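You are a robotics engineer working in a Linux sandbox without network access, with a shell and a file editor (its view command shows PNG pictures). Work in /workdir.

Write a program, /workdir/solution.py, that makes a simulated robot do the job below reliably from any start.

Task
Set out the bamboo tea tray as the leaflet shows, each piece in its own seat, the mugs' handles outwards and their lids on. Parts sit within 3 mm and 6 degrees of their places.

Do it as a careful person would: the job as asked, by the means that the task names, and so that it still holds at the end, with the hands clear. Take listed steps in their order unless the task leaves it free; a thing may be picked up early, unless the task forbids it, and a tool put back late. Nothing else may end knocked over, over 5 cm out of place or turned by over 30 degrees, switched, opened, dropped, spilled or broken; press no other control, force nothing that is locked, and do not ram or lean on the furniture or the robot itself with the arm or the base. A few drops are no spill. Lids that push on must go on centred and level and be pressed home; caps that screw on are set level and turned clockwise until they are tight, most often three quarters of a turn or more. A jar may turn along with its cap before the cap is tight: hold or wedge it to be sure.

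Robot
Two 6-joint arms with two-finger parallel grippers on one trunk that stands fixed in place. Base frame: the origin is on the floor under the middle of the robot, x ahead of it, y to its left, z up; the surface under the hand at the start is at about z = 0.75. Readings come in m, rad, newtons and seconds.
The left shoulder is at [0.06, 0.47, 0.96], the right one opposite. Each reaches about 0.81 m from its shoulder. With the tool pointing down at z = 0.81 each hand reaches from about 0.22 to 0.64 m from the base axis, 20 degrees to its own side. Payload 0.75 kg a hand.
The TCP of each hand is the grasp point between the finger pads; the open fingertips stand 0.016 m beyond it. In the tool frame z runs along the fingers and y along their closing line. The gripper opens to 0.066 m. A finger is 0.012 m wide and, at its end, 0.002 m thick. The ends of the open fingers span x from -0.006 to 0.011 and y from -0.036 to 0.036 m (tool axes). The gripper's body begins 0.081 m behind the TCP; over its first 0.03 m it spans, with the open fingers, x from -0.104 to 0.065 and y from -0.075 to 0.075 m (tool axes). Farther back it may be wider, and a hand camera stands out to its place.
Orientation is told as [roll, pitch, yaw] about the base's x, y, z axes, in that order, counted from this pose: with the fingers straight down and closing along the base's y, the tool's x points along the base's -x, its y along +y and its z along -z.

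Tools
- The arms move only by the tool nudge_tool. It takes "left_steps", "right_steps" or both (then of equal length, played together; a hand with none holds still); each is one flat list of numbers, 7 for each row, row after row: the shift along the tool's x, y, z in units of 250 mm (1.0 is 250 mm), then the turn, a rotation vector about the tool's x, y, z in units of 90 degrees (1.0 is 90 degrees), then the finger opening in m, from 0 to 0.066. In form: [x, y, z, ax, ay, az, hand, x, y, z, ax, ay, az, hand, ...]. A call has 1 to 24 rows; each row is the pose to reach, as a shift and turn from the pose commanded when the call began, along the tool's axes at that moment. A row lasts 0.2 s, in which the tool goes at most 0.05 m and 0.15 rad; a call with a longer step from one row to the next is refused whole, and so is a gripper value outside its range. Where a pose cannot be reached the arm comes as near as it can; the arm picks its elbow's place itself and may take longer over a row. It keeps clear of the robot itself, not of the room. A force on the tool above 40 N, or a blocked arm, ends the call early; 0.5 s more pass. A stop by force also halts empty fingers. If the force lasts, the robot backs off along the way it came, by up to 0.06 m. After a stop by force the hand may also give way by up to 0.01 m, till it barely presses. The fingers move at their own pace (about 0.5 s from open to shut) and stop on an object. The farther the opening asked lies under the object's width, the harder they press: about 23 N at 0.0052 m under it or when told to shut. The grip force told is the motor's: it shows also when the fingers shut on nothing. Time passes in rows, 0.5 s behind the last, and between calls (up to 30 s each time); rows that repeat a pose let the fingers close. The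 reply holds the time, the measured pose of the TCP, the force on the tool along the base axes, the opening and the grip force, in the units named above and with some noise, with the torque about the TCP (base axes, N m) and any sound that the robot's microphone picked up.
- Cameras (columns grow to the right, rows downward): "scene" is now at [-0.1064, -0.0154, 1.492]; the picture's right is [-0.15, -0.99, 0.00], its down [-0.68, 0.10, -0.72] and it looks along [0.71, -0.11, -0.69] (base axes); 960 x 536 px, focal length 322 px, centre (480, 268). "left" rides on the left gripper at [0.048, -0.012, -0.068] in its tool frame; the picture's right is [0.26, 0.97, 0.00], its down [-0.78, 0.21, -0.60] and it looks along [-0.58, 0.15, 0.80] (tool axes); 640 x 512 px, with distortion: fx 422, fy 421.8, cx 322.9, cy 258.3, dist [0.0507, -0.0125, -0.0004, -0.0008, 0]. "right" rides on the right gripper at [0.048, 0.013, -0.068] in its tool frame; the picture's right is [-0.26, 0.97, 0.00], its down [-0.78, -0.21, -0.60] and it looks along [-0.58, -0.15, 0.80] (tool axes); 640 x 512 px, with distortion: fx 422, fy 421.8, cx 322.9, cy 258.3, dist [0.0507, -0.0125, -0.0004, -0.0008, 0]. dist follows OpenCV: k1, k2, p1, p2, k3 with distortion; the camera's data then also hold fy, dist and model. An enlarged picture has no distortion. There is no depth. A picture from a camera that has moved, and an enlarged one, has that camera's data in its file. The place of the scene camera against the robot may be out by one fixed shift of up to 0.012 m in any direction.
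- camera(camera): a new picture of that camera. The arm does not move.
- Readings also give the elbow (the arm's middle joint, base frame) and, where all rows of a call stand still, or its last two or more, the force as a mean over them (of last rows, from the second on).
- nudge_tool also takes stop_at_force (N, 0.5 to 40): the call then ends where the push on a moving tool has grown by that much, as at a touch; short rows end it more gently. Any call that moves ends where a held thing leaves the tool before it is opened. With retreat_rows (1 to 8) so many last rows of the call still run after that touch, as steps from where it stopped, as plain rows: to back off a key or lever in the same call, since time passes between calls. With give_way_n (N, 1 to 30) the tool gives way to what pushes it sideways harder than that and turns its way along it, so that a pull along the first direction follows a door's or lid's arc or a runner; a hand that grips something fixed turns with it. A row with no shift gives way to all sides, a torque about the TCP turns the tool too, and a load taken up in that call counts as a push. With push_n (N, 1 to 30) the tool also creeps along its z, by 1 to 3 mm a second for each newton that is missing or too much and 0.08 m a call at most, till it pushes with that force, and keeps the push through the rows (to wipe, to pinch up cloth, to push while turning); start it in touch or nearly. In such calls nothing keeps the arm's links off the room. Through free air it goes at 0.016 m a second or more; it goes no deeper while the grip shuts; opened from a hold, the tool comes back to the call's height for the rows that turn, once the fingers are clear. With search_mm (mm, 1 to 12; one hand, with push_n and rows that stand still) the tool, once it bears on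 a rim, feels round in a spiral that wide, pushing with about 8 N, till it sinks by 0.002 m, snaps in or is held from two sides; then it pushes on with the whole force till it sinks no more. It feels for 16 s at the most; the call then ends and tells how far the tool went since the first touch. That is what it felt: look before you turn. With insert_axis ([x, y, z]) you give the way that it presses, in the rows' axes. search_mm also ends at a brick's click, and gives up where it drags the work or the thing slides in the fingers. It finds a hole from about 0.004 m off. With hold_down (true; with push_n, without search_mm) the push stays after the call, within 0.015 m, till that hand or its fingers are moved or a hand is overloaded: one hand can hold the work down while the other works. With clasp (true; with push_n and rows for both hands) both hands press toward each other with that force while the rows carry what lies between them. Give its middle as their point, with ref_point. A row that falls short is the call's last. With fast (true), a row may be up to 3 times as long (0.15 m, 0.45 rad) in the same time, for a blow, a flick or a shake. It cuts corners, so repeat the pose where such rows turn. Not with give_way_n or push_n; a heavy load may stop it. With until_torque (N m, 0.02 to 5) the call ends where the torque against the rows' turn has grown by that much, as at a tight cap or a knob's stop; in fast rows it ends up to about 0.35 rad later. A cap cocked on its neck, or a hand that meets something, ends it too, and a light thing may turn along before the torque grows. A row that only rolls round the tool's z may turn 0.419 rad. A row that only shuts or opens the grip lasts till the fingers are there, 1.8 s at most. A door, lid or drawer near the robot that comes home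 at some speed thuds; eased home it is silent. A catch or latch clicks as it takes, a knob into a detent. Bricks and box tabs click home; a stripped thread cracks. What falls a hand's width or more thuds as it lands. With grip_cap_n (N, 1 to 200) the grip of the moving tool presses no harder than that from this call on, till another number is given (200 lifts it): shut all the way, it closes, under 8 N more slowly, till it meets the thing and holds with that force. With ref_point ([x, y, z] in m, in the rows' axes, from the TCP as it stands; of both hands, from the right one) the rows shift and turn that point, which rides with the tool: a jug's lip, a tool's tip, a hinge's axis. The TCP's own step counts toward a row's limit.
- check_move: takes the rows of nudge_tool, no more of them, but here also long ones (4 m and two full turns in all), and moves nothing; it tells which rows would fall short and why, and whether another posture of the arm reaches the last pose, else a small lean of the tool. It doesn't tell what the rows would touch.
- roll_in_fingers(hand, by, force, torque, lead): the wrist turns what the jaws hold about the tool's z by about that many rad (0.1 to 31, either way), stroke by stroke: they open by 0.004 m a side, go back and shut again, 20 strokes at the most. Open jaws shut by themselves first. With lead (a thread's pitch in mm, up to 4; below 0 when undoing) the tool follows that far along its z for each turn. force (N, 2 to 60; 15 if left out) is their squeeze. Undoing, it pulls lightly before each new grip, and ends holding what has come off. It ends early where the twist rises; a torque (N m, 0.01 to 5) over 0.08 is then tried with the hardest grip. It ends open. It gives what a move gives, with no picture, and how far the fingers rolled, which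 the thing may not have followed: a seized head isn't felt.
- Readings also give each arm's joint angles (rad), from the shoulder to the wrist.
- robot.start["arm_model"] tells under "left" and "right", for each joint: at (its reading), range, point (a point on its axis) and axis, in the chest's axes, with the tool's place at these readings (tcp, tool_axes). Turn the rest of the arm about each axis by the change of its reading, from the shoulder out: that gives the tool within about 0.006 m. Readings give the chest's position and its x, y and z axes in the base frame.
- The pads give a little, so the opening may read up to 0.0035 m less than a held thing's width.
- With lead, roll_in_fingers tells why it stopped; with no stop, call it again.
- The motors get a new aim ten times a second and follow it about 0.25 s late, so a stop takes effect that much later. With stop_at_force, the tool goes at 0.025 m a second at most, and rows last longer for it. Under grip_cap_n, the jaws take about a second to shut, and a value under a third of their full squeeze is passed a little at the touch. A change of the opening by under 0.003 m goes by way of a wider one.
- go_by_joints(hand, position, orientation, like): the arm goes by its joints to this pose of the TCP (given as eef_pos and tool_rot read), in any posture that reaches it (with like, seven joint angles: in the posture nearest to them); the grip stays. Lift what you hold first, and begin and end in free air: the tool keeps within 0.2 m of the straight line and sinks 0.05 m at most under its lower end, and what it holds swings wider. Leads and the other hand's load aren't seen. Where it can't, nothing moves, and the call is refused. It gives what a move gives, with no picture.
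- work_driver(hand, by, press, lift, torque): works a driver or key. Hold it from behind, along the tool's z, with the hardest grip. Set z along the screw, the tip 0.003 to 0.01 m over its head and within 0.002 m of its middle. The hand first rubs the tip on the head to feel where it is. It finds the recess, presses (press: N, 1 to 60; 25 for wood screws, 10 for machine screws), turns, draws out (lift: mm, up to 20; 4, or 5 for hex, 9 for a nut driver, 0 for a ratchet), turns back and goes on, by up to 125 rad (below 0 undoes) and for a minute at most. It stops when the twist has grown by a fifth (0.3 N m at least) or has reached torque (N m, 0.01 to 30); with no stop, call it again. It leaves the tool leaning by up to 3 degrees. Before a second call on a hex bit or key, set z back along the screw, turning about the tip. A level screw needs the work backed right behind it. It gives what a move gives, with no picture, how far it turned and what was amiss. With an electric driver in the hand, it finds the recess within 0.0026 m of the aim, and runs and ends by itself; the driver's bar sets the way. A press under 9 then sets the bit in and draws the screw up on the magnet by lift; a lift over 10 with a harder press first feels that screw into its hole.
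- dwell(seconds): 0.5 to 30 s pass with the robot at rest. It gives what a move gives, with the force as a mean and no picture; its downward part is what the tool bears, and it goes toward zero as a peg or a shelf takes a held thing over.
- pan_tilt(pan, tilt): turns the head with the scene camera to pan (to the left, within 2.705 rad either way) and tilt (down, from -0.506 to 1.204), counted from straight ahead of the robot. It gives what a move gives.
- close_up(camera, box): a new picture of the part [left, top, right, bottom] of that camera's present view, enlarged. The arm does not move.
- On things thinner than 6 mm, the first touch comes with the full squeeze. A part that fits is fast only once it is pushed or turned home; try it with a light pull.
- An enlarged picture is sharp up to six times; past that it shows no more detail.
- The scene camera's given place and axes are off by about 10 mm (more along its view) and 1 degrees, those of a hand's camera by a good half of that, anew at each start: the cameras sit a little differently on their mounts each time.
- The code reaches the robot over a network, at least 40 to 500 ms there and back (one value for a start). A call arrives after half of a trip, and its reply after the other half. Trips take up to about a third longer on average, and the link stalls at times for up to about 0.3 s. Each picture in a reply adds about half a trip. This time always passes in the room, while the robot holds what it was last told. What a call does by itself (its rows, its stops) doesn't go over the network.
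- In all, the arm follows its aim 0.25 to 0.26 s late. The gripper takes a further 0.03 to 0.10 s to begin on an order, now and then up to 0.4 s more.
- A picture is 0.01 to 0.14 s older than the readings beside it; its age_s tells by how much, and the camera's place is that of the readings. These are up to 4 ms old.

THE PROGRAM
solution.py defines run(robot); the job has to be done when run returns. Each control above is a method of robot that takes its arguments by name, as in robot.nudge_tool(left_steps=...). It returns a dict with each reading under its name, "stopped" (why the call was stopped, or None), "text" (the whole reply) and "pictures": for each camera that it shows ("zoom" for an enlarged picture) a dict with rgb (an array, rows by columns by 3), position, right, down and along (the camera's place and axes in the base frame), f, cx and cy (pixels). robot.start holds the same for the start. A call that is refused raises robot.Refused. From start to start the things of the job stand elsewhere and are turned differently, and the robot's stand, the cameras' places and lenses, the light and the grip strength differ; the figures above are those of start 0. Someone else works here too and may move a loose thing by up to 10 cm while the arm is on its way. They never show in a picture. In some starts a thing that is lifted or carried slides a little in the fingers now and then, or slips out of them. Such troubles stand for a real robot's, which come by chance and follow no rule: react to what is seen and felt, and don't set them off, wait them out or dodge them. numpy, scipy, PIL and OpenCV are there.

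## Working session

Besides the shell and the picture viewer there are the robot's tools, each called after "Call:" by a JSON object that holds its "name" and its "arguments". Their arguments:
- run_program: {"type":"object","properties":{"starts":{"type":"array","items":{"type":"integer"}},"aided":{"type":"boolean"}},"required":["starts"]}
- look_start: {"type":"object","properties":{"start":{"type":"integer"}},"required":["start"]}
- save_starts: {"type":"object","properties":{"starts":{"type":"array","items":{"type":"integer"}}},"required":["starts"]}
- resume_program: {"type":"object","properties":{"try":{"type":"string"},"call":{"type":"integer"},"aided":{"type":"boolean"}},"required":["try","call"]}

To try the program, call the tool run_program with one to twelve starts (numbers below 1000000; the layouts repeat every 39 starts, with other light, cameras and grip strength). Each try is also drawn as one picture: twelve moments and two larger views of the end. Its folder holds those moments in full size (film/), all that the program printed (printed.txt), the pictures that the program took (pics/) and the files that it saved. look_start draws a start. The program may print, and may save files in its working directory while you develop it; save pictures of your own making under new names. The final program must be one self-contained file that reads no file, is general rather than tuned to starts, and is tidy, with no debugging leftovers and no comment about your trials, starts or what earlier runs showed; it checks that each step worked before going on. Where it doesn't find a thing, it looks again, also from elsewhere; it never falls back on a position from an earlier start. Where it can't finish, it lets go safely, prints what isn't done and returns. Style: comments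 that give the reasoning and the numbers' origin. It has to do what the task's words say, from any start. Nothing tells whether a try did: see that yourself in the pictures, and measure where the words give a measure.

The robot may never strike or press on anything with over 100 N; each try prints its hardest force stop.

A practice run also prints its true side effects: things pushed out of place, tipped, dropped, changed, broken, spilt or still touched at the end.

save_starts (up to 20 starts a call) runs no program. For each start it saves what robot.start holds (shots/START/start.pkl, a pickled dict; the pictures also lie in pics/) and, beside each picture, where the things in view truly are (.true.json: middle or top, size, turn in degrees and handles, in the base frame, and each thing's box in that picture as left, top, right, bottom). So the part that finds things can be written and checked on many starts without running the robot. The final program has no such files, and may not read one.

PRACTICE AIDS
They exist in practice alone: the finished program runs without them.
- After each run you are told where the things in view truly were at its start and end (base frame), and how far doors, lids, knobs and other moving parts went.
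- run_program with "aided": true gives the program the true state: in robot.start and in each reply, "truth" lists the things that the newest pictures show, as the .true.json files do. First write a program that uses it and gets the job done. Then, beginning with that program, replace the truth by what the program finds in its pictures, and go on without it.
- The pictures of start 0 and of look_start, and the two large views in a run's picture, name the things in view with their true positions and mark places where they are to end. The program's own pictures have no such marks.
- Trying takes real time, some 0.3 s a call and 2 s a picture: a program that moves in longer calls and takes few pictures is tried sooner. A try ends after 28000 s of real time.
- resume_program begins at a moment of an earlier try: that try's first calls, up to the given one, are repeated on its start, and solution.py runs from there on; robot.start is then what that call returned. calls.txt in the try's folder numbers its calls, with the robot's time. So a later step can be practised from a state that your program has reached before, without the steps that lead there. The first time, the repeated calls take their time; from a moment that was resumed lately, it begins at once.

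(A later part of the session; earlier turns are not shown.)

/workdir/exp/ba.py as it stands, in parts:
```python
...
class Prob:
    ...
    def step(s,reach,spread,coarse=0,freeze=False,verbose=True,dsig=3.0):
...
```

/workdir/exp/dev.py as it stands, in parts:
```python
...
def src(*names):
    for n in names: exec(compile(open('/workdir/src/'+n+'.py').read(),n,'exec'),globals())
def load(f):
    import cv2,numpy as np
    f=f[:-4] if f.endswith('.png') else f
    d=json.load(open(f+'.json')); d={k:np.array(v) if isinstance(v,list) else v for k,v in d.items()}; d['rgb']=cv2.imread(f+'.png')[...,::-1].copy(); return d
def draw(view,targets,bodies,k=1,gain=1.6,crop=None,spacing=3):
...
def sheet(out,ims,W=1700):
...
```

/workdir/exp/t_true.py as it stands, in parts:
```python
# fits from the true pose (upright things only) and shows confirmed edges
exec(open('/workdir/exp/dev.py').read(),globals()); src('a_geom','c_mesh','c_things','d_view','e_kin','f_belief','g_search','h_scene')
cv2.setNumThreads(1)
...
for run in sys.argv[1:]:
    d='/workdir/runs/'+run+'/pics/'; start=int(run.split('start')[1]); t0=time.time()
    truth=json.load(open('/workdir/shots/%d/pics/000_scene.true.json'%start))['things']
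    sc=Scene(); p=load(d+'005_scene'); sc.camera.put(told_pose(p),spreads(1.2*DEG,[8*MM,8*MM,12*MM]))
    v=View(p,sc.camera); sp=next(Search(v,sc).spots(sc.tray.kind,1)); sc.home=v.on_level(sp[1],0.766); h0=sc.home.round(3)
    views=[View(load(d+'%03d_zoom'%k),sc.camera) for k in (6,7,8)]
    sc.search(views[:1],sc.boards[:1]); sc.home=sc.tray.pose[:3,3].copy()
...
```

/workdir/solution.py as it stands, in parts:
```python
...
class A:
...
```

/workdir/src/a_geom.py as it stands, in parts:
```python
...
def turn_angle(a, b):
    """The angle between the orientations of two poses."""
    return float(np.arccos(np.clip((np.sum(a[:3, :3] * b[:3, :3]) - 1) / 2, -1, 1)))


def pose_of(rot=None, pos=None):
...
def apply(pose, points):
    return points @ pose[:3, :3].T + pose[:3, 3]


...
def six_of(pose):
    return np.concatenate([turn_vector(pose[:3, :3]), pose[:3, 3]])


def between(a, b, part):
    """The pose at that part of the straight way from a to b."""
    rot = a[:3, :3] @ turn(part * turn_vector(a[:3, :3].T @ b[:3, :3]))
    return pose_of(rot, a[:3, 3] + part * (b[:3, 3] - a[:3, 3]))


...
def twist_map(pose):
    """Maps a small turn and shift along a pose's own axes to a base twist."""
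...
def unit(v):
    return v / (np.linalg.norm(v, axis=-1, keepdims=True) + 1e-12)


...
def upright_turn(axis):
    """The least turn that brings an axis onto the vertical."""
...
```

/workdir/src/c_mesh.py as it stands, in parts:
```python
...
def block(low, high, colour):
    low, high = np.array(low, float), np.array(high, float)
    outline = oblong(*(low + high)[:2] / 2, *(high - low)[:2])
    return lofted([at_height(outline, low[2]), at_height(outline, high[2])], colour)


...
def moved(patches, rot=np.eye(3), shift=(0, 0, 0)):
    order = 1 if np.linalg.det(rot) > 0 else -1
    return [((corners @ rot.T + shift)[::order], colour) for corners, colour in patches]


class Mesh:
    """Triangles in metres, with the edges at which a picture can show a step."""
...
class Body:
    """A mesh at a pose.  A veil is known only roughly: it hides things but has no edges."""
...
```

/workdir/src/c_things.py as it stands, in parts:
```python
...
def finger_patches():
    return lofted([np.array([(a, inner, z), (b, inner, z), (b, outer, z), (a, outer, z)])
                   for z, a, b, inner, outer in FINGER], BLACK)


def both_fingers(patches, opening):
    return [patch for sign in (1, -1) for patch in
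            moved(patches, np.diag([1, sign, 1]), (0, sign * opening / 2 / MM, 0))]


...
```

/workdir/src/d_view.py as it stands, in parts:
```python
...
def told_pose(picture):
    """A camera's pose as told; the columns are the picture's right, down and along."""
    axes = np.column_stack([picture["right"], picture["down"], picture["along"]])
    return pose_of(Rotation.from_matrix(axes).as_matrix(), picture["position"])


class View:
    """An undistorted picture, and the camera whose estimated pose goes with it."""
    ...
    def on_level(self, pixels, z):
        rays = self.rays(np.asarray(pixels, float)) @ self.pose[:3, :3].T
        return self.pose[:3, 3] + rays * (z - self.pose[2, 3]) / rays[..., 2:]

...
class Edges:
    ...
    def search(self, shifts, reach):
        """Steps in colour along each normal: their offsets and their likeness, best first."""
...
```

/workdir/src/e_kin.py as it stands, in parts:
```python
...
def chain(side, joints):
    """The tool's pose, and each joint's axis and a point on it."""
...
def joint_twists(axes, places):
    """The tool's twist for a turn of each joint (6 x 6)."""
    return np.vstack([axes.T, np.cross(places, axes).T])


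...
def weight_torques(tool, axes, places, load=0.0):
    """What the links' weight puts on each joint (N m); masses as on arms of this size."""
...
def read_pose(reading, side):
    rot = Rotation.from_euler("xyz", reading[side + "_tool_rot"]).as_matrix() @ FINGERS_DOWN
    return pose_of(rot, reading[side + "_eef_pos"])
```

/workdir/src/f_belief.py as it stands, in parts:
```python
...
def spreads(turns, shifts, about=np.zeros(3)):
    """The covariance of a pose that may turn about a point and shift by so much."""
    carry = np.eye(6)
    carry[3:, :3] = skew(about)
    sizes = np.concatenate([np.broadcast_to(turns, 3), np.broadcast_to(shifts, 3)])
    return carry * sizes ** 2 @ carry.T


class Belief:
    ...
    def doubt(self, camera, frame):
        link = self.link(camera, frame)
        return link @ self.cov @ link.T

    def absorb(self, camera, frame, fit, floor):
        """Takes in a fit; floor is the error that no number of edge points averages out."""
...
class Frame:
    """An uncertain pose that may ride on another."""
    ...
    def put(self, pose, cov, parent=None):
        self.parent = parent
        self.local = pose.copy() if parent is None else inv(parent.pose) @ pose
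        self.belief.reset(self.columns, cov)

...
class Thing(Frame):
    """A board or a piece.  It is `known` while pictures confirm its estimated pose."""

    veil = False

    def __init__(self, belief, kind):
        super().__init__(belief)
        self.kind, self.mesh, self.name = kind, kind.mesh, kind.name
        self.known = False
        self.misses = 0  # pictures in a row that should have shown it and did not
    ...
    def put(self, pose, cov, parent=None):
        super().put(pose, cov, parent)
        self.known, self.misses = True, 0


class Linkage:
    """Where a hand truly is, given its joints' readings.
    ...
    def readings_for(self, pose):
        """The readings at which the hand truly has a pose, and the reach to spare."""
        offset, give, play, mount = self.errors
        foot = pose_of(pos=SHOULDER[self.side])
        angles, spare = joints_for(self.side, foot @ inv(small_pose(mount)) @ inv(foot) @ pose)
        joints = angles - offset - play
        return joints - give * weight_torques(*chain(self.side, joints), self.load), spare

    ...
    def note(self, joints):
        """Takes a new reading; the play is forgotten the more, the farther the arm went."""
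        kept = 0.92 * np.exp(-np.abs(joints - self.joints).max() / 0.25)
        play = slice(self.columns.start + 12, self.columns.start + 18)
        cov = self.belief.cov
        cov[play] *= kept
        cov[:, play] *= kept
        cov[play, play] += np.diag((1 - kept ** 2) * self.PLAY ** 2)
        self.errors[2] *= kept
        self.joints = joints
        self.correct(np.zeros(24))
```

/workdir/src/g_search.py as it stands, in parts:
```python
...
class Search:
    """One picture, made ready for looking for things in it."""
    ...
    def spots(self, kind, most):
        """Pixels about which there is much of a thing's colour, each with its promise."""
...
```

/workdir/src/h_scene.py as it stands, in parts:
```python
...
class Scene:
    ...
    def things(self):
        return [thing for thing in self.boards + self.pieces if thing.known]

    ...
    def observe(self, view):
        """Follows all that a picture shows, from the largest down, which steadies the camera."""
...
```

View /workdir/tmp/a.png

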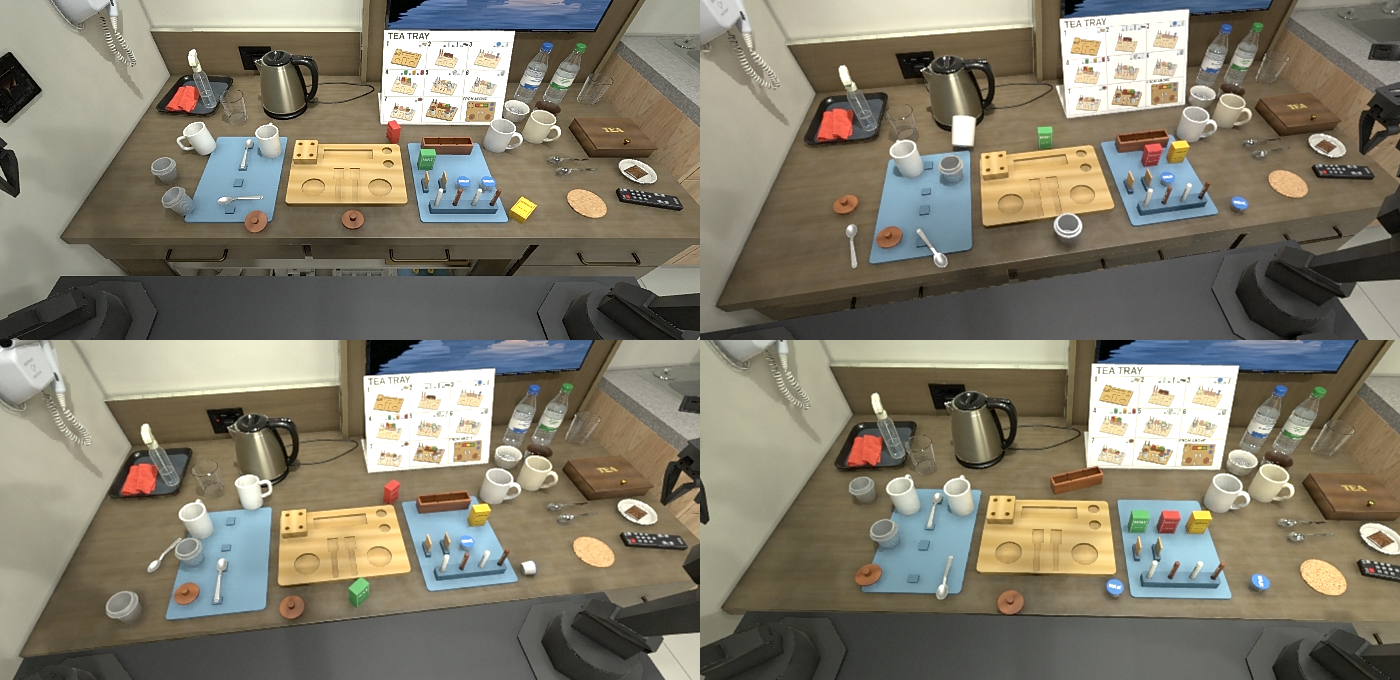

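```bash
cd /workdir
cat > src/i_arm.py <<'EOF'


# --------------------------------------------------------------------------
# Moving an arm.  Paths are laid out in joint readings, and each joint is aimed
# beyond its goal by as much as weight and friction will hold it back.
# --------------------------------------------------------------------------

class Trouble(Exception):
    """A step did not go as planned; the scene has to be looked at anew."""


class Lag:
    """How far each joint comes to rest from its aim: a sag, less a band along the way it moved.

    Both grow with the weight's torque.  The usual values (mrad, and mrad per N m) are from
    stepping each joint to and fro; they are refined after every move through free air.
    """

    USUAL = np.array([[0, 0, 2.5, 0], [1.1, 3.28, 8, 1.55], [-2, 2.4, 3, 1.8],
                      [0, 10, 3, 5], [-1, 9, 3.5, 5], [0, 20, 4.5, 0]]) * 1e-3
    SPREAD = 0.2 * np.abs(USUAL) + [1e-3, 0, 3e-4, 0]
    DRIFT = np.array([0.2, 0.7, 0.5, 0.3, 0.3, 0.3]) * 1e-3  # what the model misses, per 0.2 rad

    def __init__(self):
        self.values = self.USUAL.copy()
        self.cov = self.SPREAD[:, None] ** 2 * np.eye(4)

    @staticmethod
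    def terms(torques, ways):
        return np.column_stack([np.ones(6), torques, -ways, -ways * np.abs(torques)])

    def at(self, torques, ways):
        return np.sum(self.terms(torques, ways) * self.values, axis=1)

    def learn(self, torques, ways, lag, travel):
        self.cov[:, [0, 2], [0, 2]] += self.DRIFT[:, None] ** 2 * min(travel / 0.2 + 0.1, 2)
        terms = self.terms(torques, ways) * np.abs(ways)[:, None]
        carried = np.einsum("jab,jb->ja", self.cov, terms)
        gain = carried / (np.sum(carried * terms, axis=1) + (1.5 * self.DRIFT + 4e-4) ** 2)[:, None]
        self.values += gain * np.clip(lag - self.at(torques, ways), -0.006, 0.006)[:, None]
        self.cov -= gain[:, :, None] * carried[:, None]


def read_joints(reading, side):
    """Joint angles from both readings, whose noise (0.6 mrad; 1 mrad and 0.3 mm) is independent."""
    joints = np.array(reading[side + "_joint angles"])[[0, 1, 3, 4, 5, 6]] * READING_SIGN[side]
    return blended(side, joints, read_pose(reading, side), np.repeat([1e-3, 0.3 * MM], 3))


def blended(side, joints, pose, noise):
    tool, axes, places = chain(side, joints)
    slopes = np.linalg.solve(twist_map(tool), joint_twists(axes, places)) / noise[:, None]
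    miss = six_of(inv(tool) @ pose) / noise
    return joints + np.linalg.solve(slopes.T @ slopes + np.eye(6) / 6e-4 ** 2, slopes.T @ miss)


@functools.lru_cache(maxsize=8)
def finger_mesh(opening):
    return Mesh(both_fingers(finger_patches(), opening))


@functools.lru_cache(maxsize=8)
def finger_root_mesh(opening):
    return Mesh(both_fingers(block(*FINGER_ROOT, BLACK), opening))


class Arm:
    # Joint changes that move the fingertips by under 0.2 mm are not worth the friction's scatter.
    DEADBAND = np.array([0.4, 0.6, 0.5, 1.2, 1.0, 2.0]) * 1e-3
    TRAVEL, APPROACH, CREEP = 30 * MM, 10 * MM, 2.5 * MM  # per row of 0.2 s

    def __init__(self, robot, belief, side):
        self.robot, self.side = robot, side
        self.linkage = Linkage(belief, side, read_joints(robot.start, side))
        self.mount = inv(chain(side, self.joints)[0]) @ told_pose(robot.start["pictures"][side])
        self.camera = Frame(belief)
        self.camera.put(self.pose @ self.mount, spreads(0.6 * DEG, 5 * MM), self.linkage)
        self.lag = Lag()
        self.aim = self.joints  # what the motors were last told, as joint angles
        self.opening = self.width = WIDE_OPEN  # as asked, and as read
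        self.held, self.held_width = None, 0.0

    @property
    def joints(self):
        return self.linkage.joints

    @property
    def pose(self):
        return self.linkage.pose

    def fingers(self):
        return Body(finger_mesh(round(max(self.width, 0), 4)), self.pose)

    def veils(self):
        """The arm's parts, as far as they hide things."""
        parts = [Body(HANDS[self.side], self.pose, True),
                 Body(finger_root_mesh(round(self.width, 3)), self.pose, True)]
        for start, end in zip(self.linkage.places[1:3], self.linkage.places[2:4]):
            parts.append(Body(LIMB, pose_of(upright_turn(unit(end - start)).T, start), True))
        return parts + [self.fingers()]

    def read(self, reply):
        self.linkage.note(read_joints(reply, self.side))
        self.width = reply[self.side + "_width"]

    def view(self):
        """A picture from the hand; its told place is the freshest and finest reading."""
        picture = self.robot.camera(camera=self.side)["pictures"][self.side]
        told = told_pose(picture) @ inv(self.mount)
        self.linkage.note(blended(self.side, self.joints, told, np.repeat([1e-4, 0.03 * MM], 3)))
        return View(picture, self.camera)

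    def jump(self, joints):
        """Goes through free air by the robot's own path, after which the aim is exactly known."""
        pose = chain(self.side, joints)[0]
        angles = Rotation.from_matrix(pose[:3, :3] @ FINGERS_DOWN).as_euler("xyz")
        reply = self.robot.go_by_joints(
            hand=self.side, position=pose[:3, 3].tolist(), orientation=angles.tolist(),
            like=np.insert(joints * READING_SIGN[self.side], 2, 0).tolist())
        self.aim = joints
        self.read(reply)

    def play(self, aims, **options):
        """Sends aims as rows, cut so that none passes the limits of 0.05 m and 0.15 rad."""
        poses, rows = [chain(self.side, self.aim)[0]], []
        for start, end in zip([self.aim] + aims, aims):
            pose = chain(self.side, end)[0]
            parts = int(max(np.linalg.norm(pose[:3, 3] - poses[-1][:3, 3]) / 0.046,
                            turn_angle(pose, poses[-1]) / 0.135)) + 1
            rows += list(np.linspace(start, end, parts + 1)[1:])
            poses.append(pose)
        while rows:
            back = inv(chain(self.side, self.aim)[0])
            steps = [six_of(back @ chain(self.side, row)[0]) for row in rows[:24]]
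            steps = list(itertools.takewhile(lambda step: np.linalg.norm(step[:3]) < 1.5, steps))
            numbers = [float(number) for step in steps for number in
                       (*step[3:] / 0.25, *step[:3] / (np.pi / 2), self.opening)]
            reply = self.robot.nudge_tool(**{self.side + "_steps": numbers}, **options)
            self.aim, rows = rows[len(steps) - 1], rows[len(steps):]
            self.read(reply)
            if reply["stopped"]:
                self.aim = self.joints  # a stop sets the aim to where the arm is
                raise Trouble(reply["stopped"])
        if self.held and self.width < self.held_width - min(2.5 * MM, 0.6 * self.held_width):
            raise Trouble(f"the {self.held.name} left the {self.side} hand")
        return reply

    def aim_for(self, joints, ways):
        return joints - self.lag.at(weight_torques(*chain(self.side, joints), self.linkage.load), ways)

    def move(self, path, pace, free=True):
        """Passes through some joint readings, and comes to rest on the last.

        A joint that is left straining creeps on for seconds, so the last row takes the strain off.
        """
        points = [self.joints]
        for end in path:
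            a, b = chain(self.side, points[-1])[0], chain(self.side, end)[0]
            parts = max(np.linalg.norm(b[:3, 3] - a[:3, 3]) / pace,
                        max(turn_angle(a, b), np.abs(end - points[-1]).max()) / (4 * pace))
            points += list(np.linspace(points[-1], end, int(parts + 0.9) + 1)[1:])
        if pace > self.APPROACH and len(points) > 1:  # ease out, lest the arm swing past
            points[-1:] = [0.4 * points[-2] + 0.6 * points[-1], 0.1 * points[-2] + 0.9 * points[-1],
                           points[-1]]
        points = np.array(points + [path[-1]])
        moving = np.ptp(points, axis=0) > self.DEADBAND
        ways, aims = np.zeros(6), []
        for start, end in zip(points, points[1:]):
            ways = np.where(np.abs(end - start) > 1e-5, np.sign(end - start), ways) * moving
            if not aims and pace <= self.APPROACH:
                aims.append(self.aim_for(start, ways))
            aims.append(self.aim_for(end, ways))
        self.play(aims + aims[-1:] + [self.aim_for(path[-1], np.zeros(6))])
        if free:
            self.lag.learn(self.linkage.torques, ways, self.joints - aims[-1],
                           np.ptp(points, axis=0).max())

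    def glide(self, poses, pace, free=True):
        """Takes the hand along straight lines through some true poses."""
        path, last = [], self.pose
        for pose in poses:
            parts = int(np.linalg.norm(pose[:3, 3] - last[:3, 3]) / min(pace, 15 * MM)
                        + turn_angle(pose, last) / 0.1) + 1
            path += [self.linkage.readings_for(between(last, pose, (k + 1) / parts))[0]
                     for k in range(parts)]
            last = pose
        self.move(path, pace, free)

    def miss(self, pose, point=PAD):
        """From where a point of the hand is to where it would be at a pose."""
        return apply(pose, point) - apply(self.pose, point)

    def settle(self, pose, within, point=PAD):
        """Corrects in small steps till a point of the hand is close enough to its place."""
        for _ in range(3):
            if np.linalg.norm(self.miss(pose, point) * [1, 1, 0.6]) > within:
                self.glide([pose], self.APPROACH)

    def set_fingers(self, opening):
        self.opening = float(np.clip(opening, 0, WIDE_OPEN))
        self.play([self.aim] * 2)
EOF
python3 - <<'EOF'
p='/workdir/src/f_belief.py'; s=open(p).read()
s=s.replace("""        kept = 0.92 * np.exp(-np.abs(joints - self.joints).max() / 0.25)
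""","""        travel = np.abs(joints - self.joints).max()
        kept = np.exp(-travel / 0.25 - min(travel / 0.1, 0.05))
""")
open(p,'w').write(s)
EOF
cat > exp/t_hand.py <<'EOF'
# offline test of the hand-camera tracking on the 005 runs
exec(open('/workdir/exp/dev.py').read(),globals()); src('a_geom','c_mesh','c_things','d_view','e_kin','f_belief','g_search','h_scene','i_arm')
cv2.setNumThreads(1); np.set_printoptions(precision=2,suppress=True,linewidth=160)
run=sys.argv[1]; d='/workdir/runs/'+run+'/pics/'; L=pickle.load(open('/workdir/runs/'+run+'/log.pkl','rb'))
class R: pass
r=R(); r.start=dict(L[0][2]); r.start['pictures']={s:load(d+'000_'+s) for s in SIDES}
sc=Scene(); arms=sc.arms=[Arm(r,sc.belief,s) for s in SIDES]; A=arms[1]
for a in arms: a.read(L[3][2])
p=load(d+'005_scene'); sc.camera.put(told_pose(p),spreads(1.2*DEG,[8*MM,8*MM,12*MM]))
v=View(p,sc.camera); sp=next(Search(v,sc).spots(sc.tray.kind,1)); sc.home=v.on_level(sp[1],0.766)
views=[View(load(d+'%03d_zoom'%k),sc.camera) for k in (6,7,8)]
sc.search(views[:1],sc.boards[:1]); sc.home=sc.tray.pose[:3,3].copy(); sc.search(views,sc.boards[1:])
for v in views: sc.observe(v)
sc.search(views,sc.pieces); ims=[]; n=0
for k,(name,a,rep,t) in enumerate(L):
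    if k<8: continue
    if 'time' in rep: A.read(rep)
    if name=='camera' and 'right' in rep['pictures']:
        f=d+'%03d_right'%(k+1); pic=load(f); r.camera=lambda camera:{'pictures':{'right':pic}}
        j0=A.joints; v=A.view(); t0=time.time(); before=A.pose.copy(); o=''
        if n<3:
            fi=A.fingers(); fit=Fit(v,fi.mesh,fi.pose,sc.belief.doubt(A.camera,A.linkage)+spreads(0.003,0.3*MM),[b for b in A.veils() if b.veil])
            o='fingers %.2f %s'%(fit.support,fit.offset*1e3)
            if fit.support>0.5: sc.belief.absorb(A.camera,A.linkage,fit,spreads(0.004,0.3*MM))
        res=sc.observe(v); n+=1
        print(k,'creep',np.abs(A.joints-j0).max().round(4),'corr',six_of(inv(before)@A.pose)*1e3,' '.join('%s %s'%(t.name[:4],'%.2f'%t.fit.support if x is not None else '-') for t,x in res.items()),o,'%.1fs'%(time.time()-t0))
        if n in(1,2,5,9,12,16): ims.append(draw(v,sc.things()+[A.fingers()],sc.things()+[b for b in A.veils() if b.veil]))
print('offsets deg',A.linkage.errors[0]/DEG,'give',A.linkage.errors[1]*1e3,'mount',six_of(inv(A.mount)@A.camera.local)*1e3)
sheet('/workdir/tmp/a.png',ims,1950)
EOF
export OMP_NUM_THREADS=1 OPENBLAS_NUM_THREADS=1; python3 exp/t_hand.py 005_start2
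```

```text
9 creep 0.0093 corr [-10.94  -9.97 -35.93 -10.     0.07  -3.16] tray 0.92 left 0.92 spoo 0.53 mug - infu 0.63 spoo - lid 0.88 mug - infu - fingers 0.55 [ 5.25 -3.83 13.2   5.25 -2.45 -0.78] 0.5sTraceback (most recent call last):
  File "/workdir/exp/t_hand.py", line 19, in <module>
    f=d+'%03d_right'%(k+1); pic=load(f); r.camera=lambda camera:{'pictures':{'right':pic}}
                                ~~~~^^^
  File "<string>", line 7, in load
FileNotFoundError: [Errno 2] No such file or directory: '/workdir/runs/005_start2/pics/012_right.json'
```

```bash
cd /workdir; export OMP_NUM_THREADS=1 OPENBLAS_NUM_THREADS=1; sed -i "s|f=d+'%03d_right'%(k+1); pic|f=sorted(glob.glob(d+'*_right.png'))[1+n]; pic|" exp/t_hand.py; python3 exp/t_hand.py 005_start2
```

```text
9 creep 0.0093 corr [-10.94  -9.97 -35.93 -10.     0.07  -3.16] tray 0.92 left 0.92 spoo 0.53 mug - infu 0.63 spoo - lid 0.88 mug - infu - fingers 0.55 [ 5.25 -3.83 13.2   5.25 -2.45 -0.78] 0.4s
11 creep 0.0056 corr [ 0.16 -1.93 -1.69 -0.64  1.35 -0.07] tray 0.96 righ 0.94 divi 0.95 gree 0.91 orga 0.89 suga - divi - red  - fingers 0.46 [-2.56 -2.77  0.77  0.03 -0.07  0.04] 0.2s
13 creep 0.0022 corr [-1.21 -3.49 -0.55 -1.21  0.07 -0.25] tray 0.93 left 0.82 mug 0.74 gree - infu 0.67 spoo 0.52 fingers 0.58 [-1.62 -0.15 -0.13 -0.1   0.   -0.06] 0.2s
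15 creep 0.0026 corr [ 1.63 -0.18  2.14 -0.42 -0.41 -0.04] tray 0.93 righ 0.70 suga 0.82 orga 0.92 red  - divi - divi 0.73 gree 0.94  0.2s
17 creep 0.0014 corr [-0.95 -1.75 -0.96 -0.64  0.08 -0.38] tray 0.95 righ 0.75 gree 0.89 orga - left - mug -  0.1s
19 creep 0.0033 corr [ 1.01 -1.08  0.53 -0.49 -0.25  0.27] tray 0.86 righ 0.95 gree 0.93 suga - divi 0.84 coff -  0.1s
21 creep 0.0065 corr [-0.52  0.64 -0.97  0.11  0.18  0.01] tray 0.93 righ 0.86 left 0.96 suga 0.96 divi 0.74 divi 0.76 mug 0.66 gree 0.94 mug 0.66 spoo 0.41 orga - infu 0.54 spoo - lid - infu -  0.4s
23 creep 0.0046 corr [-0.58 -0.68 -0.69 -0.54  0.39 -0.11] tray 0.93 left 0.71 mug 0.90 spoo 0.59 spoo 0.76 infu 0.56 lid 0.80 mug -  0.3s
25 creep 0.0119 corr [-1.79 -0.38  0.01  0.04  0.41  0.35] tray 0.95 left 0.71 divi 0.78 spoo 0.57 righ 0.96 infu 0.62 lid 0.77 infu - spoo - mug -  0.2s
27 creep 0.0007 corr [ 1.53 -2.46  1.09 -0.93 -0.23  0.55] tray 0.96 righ 0.93 gree 0.94 divi 0.84 divi - suga - orga 0.94  0.1s
29 creep 0.0063 corr [-1.63 -0.47 -0.04 -0.44  0.22 -0.08] tray 0.92 righ 0.93 orga 0.77 suga - red  0.84 divi 0.89 yell 0.69 gree 0.88 divi -  0.2s
31 creep 0.0057 corr [ 0.49 -0.7  -0.64 -0.37 -0.01 -0.18] tray 0.96 righ 0.93 orga 0.92 suga - coff - gree 0.88 red  0.80 suga - divi 0.84 divi 0.88 coff - yell 0.59 milk -  0.3s
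33 creep 0.0059 corr [-0.19 -0.99  1.06 -0.43  0.04  0.06] tray 0.92 righ 0.94 orga 0.92 gree 0.91 red  0.79 divi - divi - yell 0.56  0.3s
35 creep 0.0054 corr [-3.36 -0.95 -0.79 -0.18  0.87 -0.32] tray 0.91 left 0.66 mug 0.87 gree 0.92 infu - righ - orga -  0.1s
37 creep 0.0025 corr [-0.55  0.08 -0.26  0.14  0.08  0.14] tray 0.91 righ 0.78 orga 0.73 red  - divi - divi - suga 0.67 gree 0.87  0.2s
39 creep 0.0039 corr [-0.71 -0.55 -0.55 -0.42  0.39  0.07] tray 0.92 left 0.78 gree 0.83 mug 0.59 righ 0.54 infu -  0.2s
41 creep 0.0058 corr [ 0.21 -2.36 -1.53 -0.48  0.32 -0.31] tray 0.93 left 0.84 mug 0.78 infu 0.62 lid 0.84 spoo -  0.3s
43 creep 0.0065 corr [-0.33 -0.04  0.35  0.16  0.03  0.12] tray 0.93 left 0.93 divi 0.81 gree 0.90 righ 0.85 mug 0.87 lid 0.75 infu 0.40  0.2s
70 creep 0.0021 corr [-0.69 -0.74 -1.01 -0.17  0.11  0.28] tray 0.88 gree 0.91 left 0.80 righ 0.58 mug 0.82  0.1s
72 creep 0.0021 corr [ 0.01 -0.22 -0.19 -0.09  0.01  0.18] tray 0.88 gree - left - righ 0.58 mug -  0.1s
74 creep 0.002 corr [ 0.02 -0.13  0.03 -0.07 -0.04  0.1 ] tray 0.85 gree - left - righ 0.57 mug -  0.1s
76 creep 0.0015 corr [ 0.34 -0.86 -0.02 -0.24 -0.22 -0.1 ] tray 0.86 gree - left - righ 0.56 mug -  0.1s
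78 creep 0.0016 corr [-0.09 -0.14 -0.05 -0.06 -0.05  0.03] tray 0.79 gree - left - righ 0.56 mug -  0.1s
80 creep 0.0016 corr [-0.18 -0.02 -0.06 -0.02 -0.02  0.03] tray 0.81 gree - left - righ 0.55 mug -  0.1s
offsets deg [ 0.74 -0.05 -0.15  0.19  1.16 -1.53] give [ 0.    0.18 -1.75  1.49  0.12  0.47] mount [ 3.45  9.75 -7.21  3.34  3.77  3.44]
```

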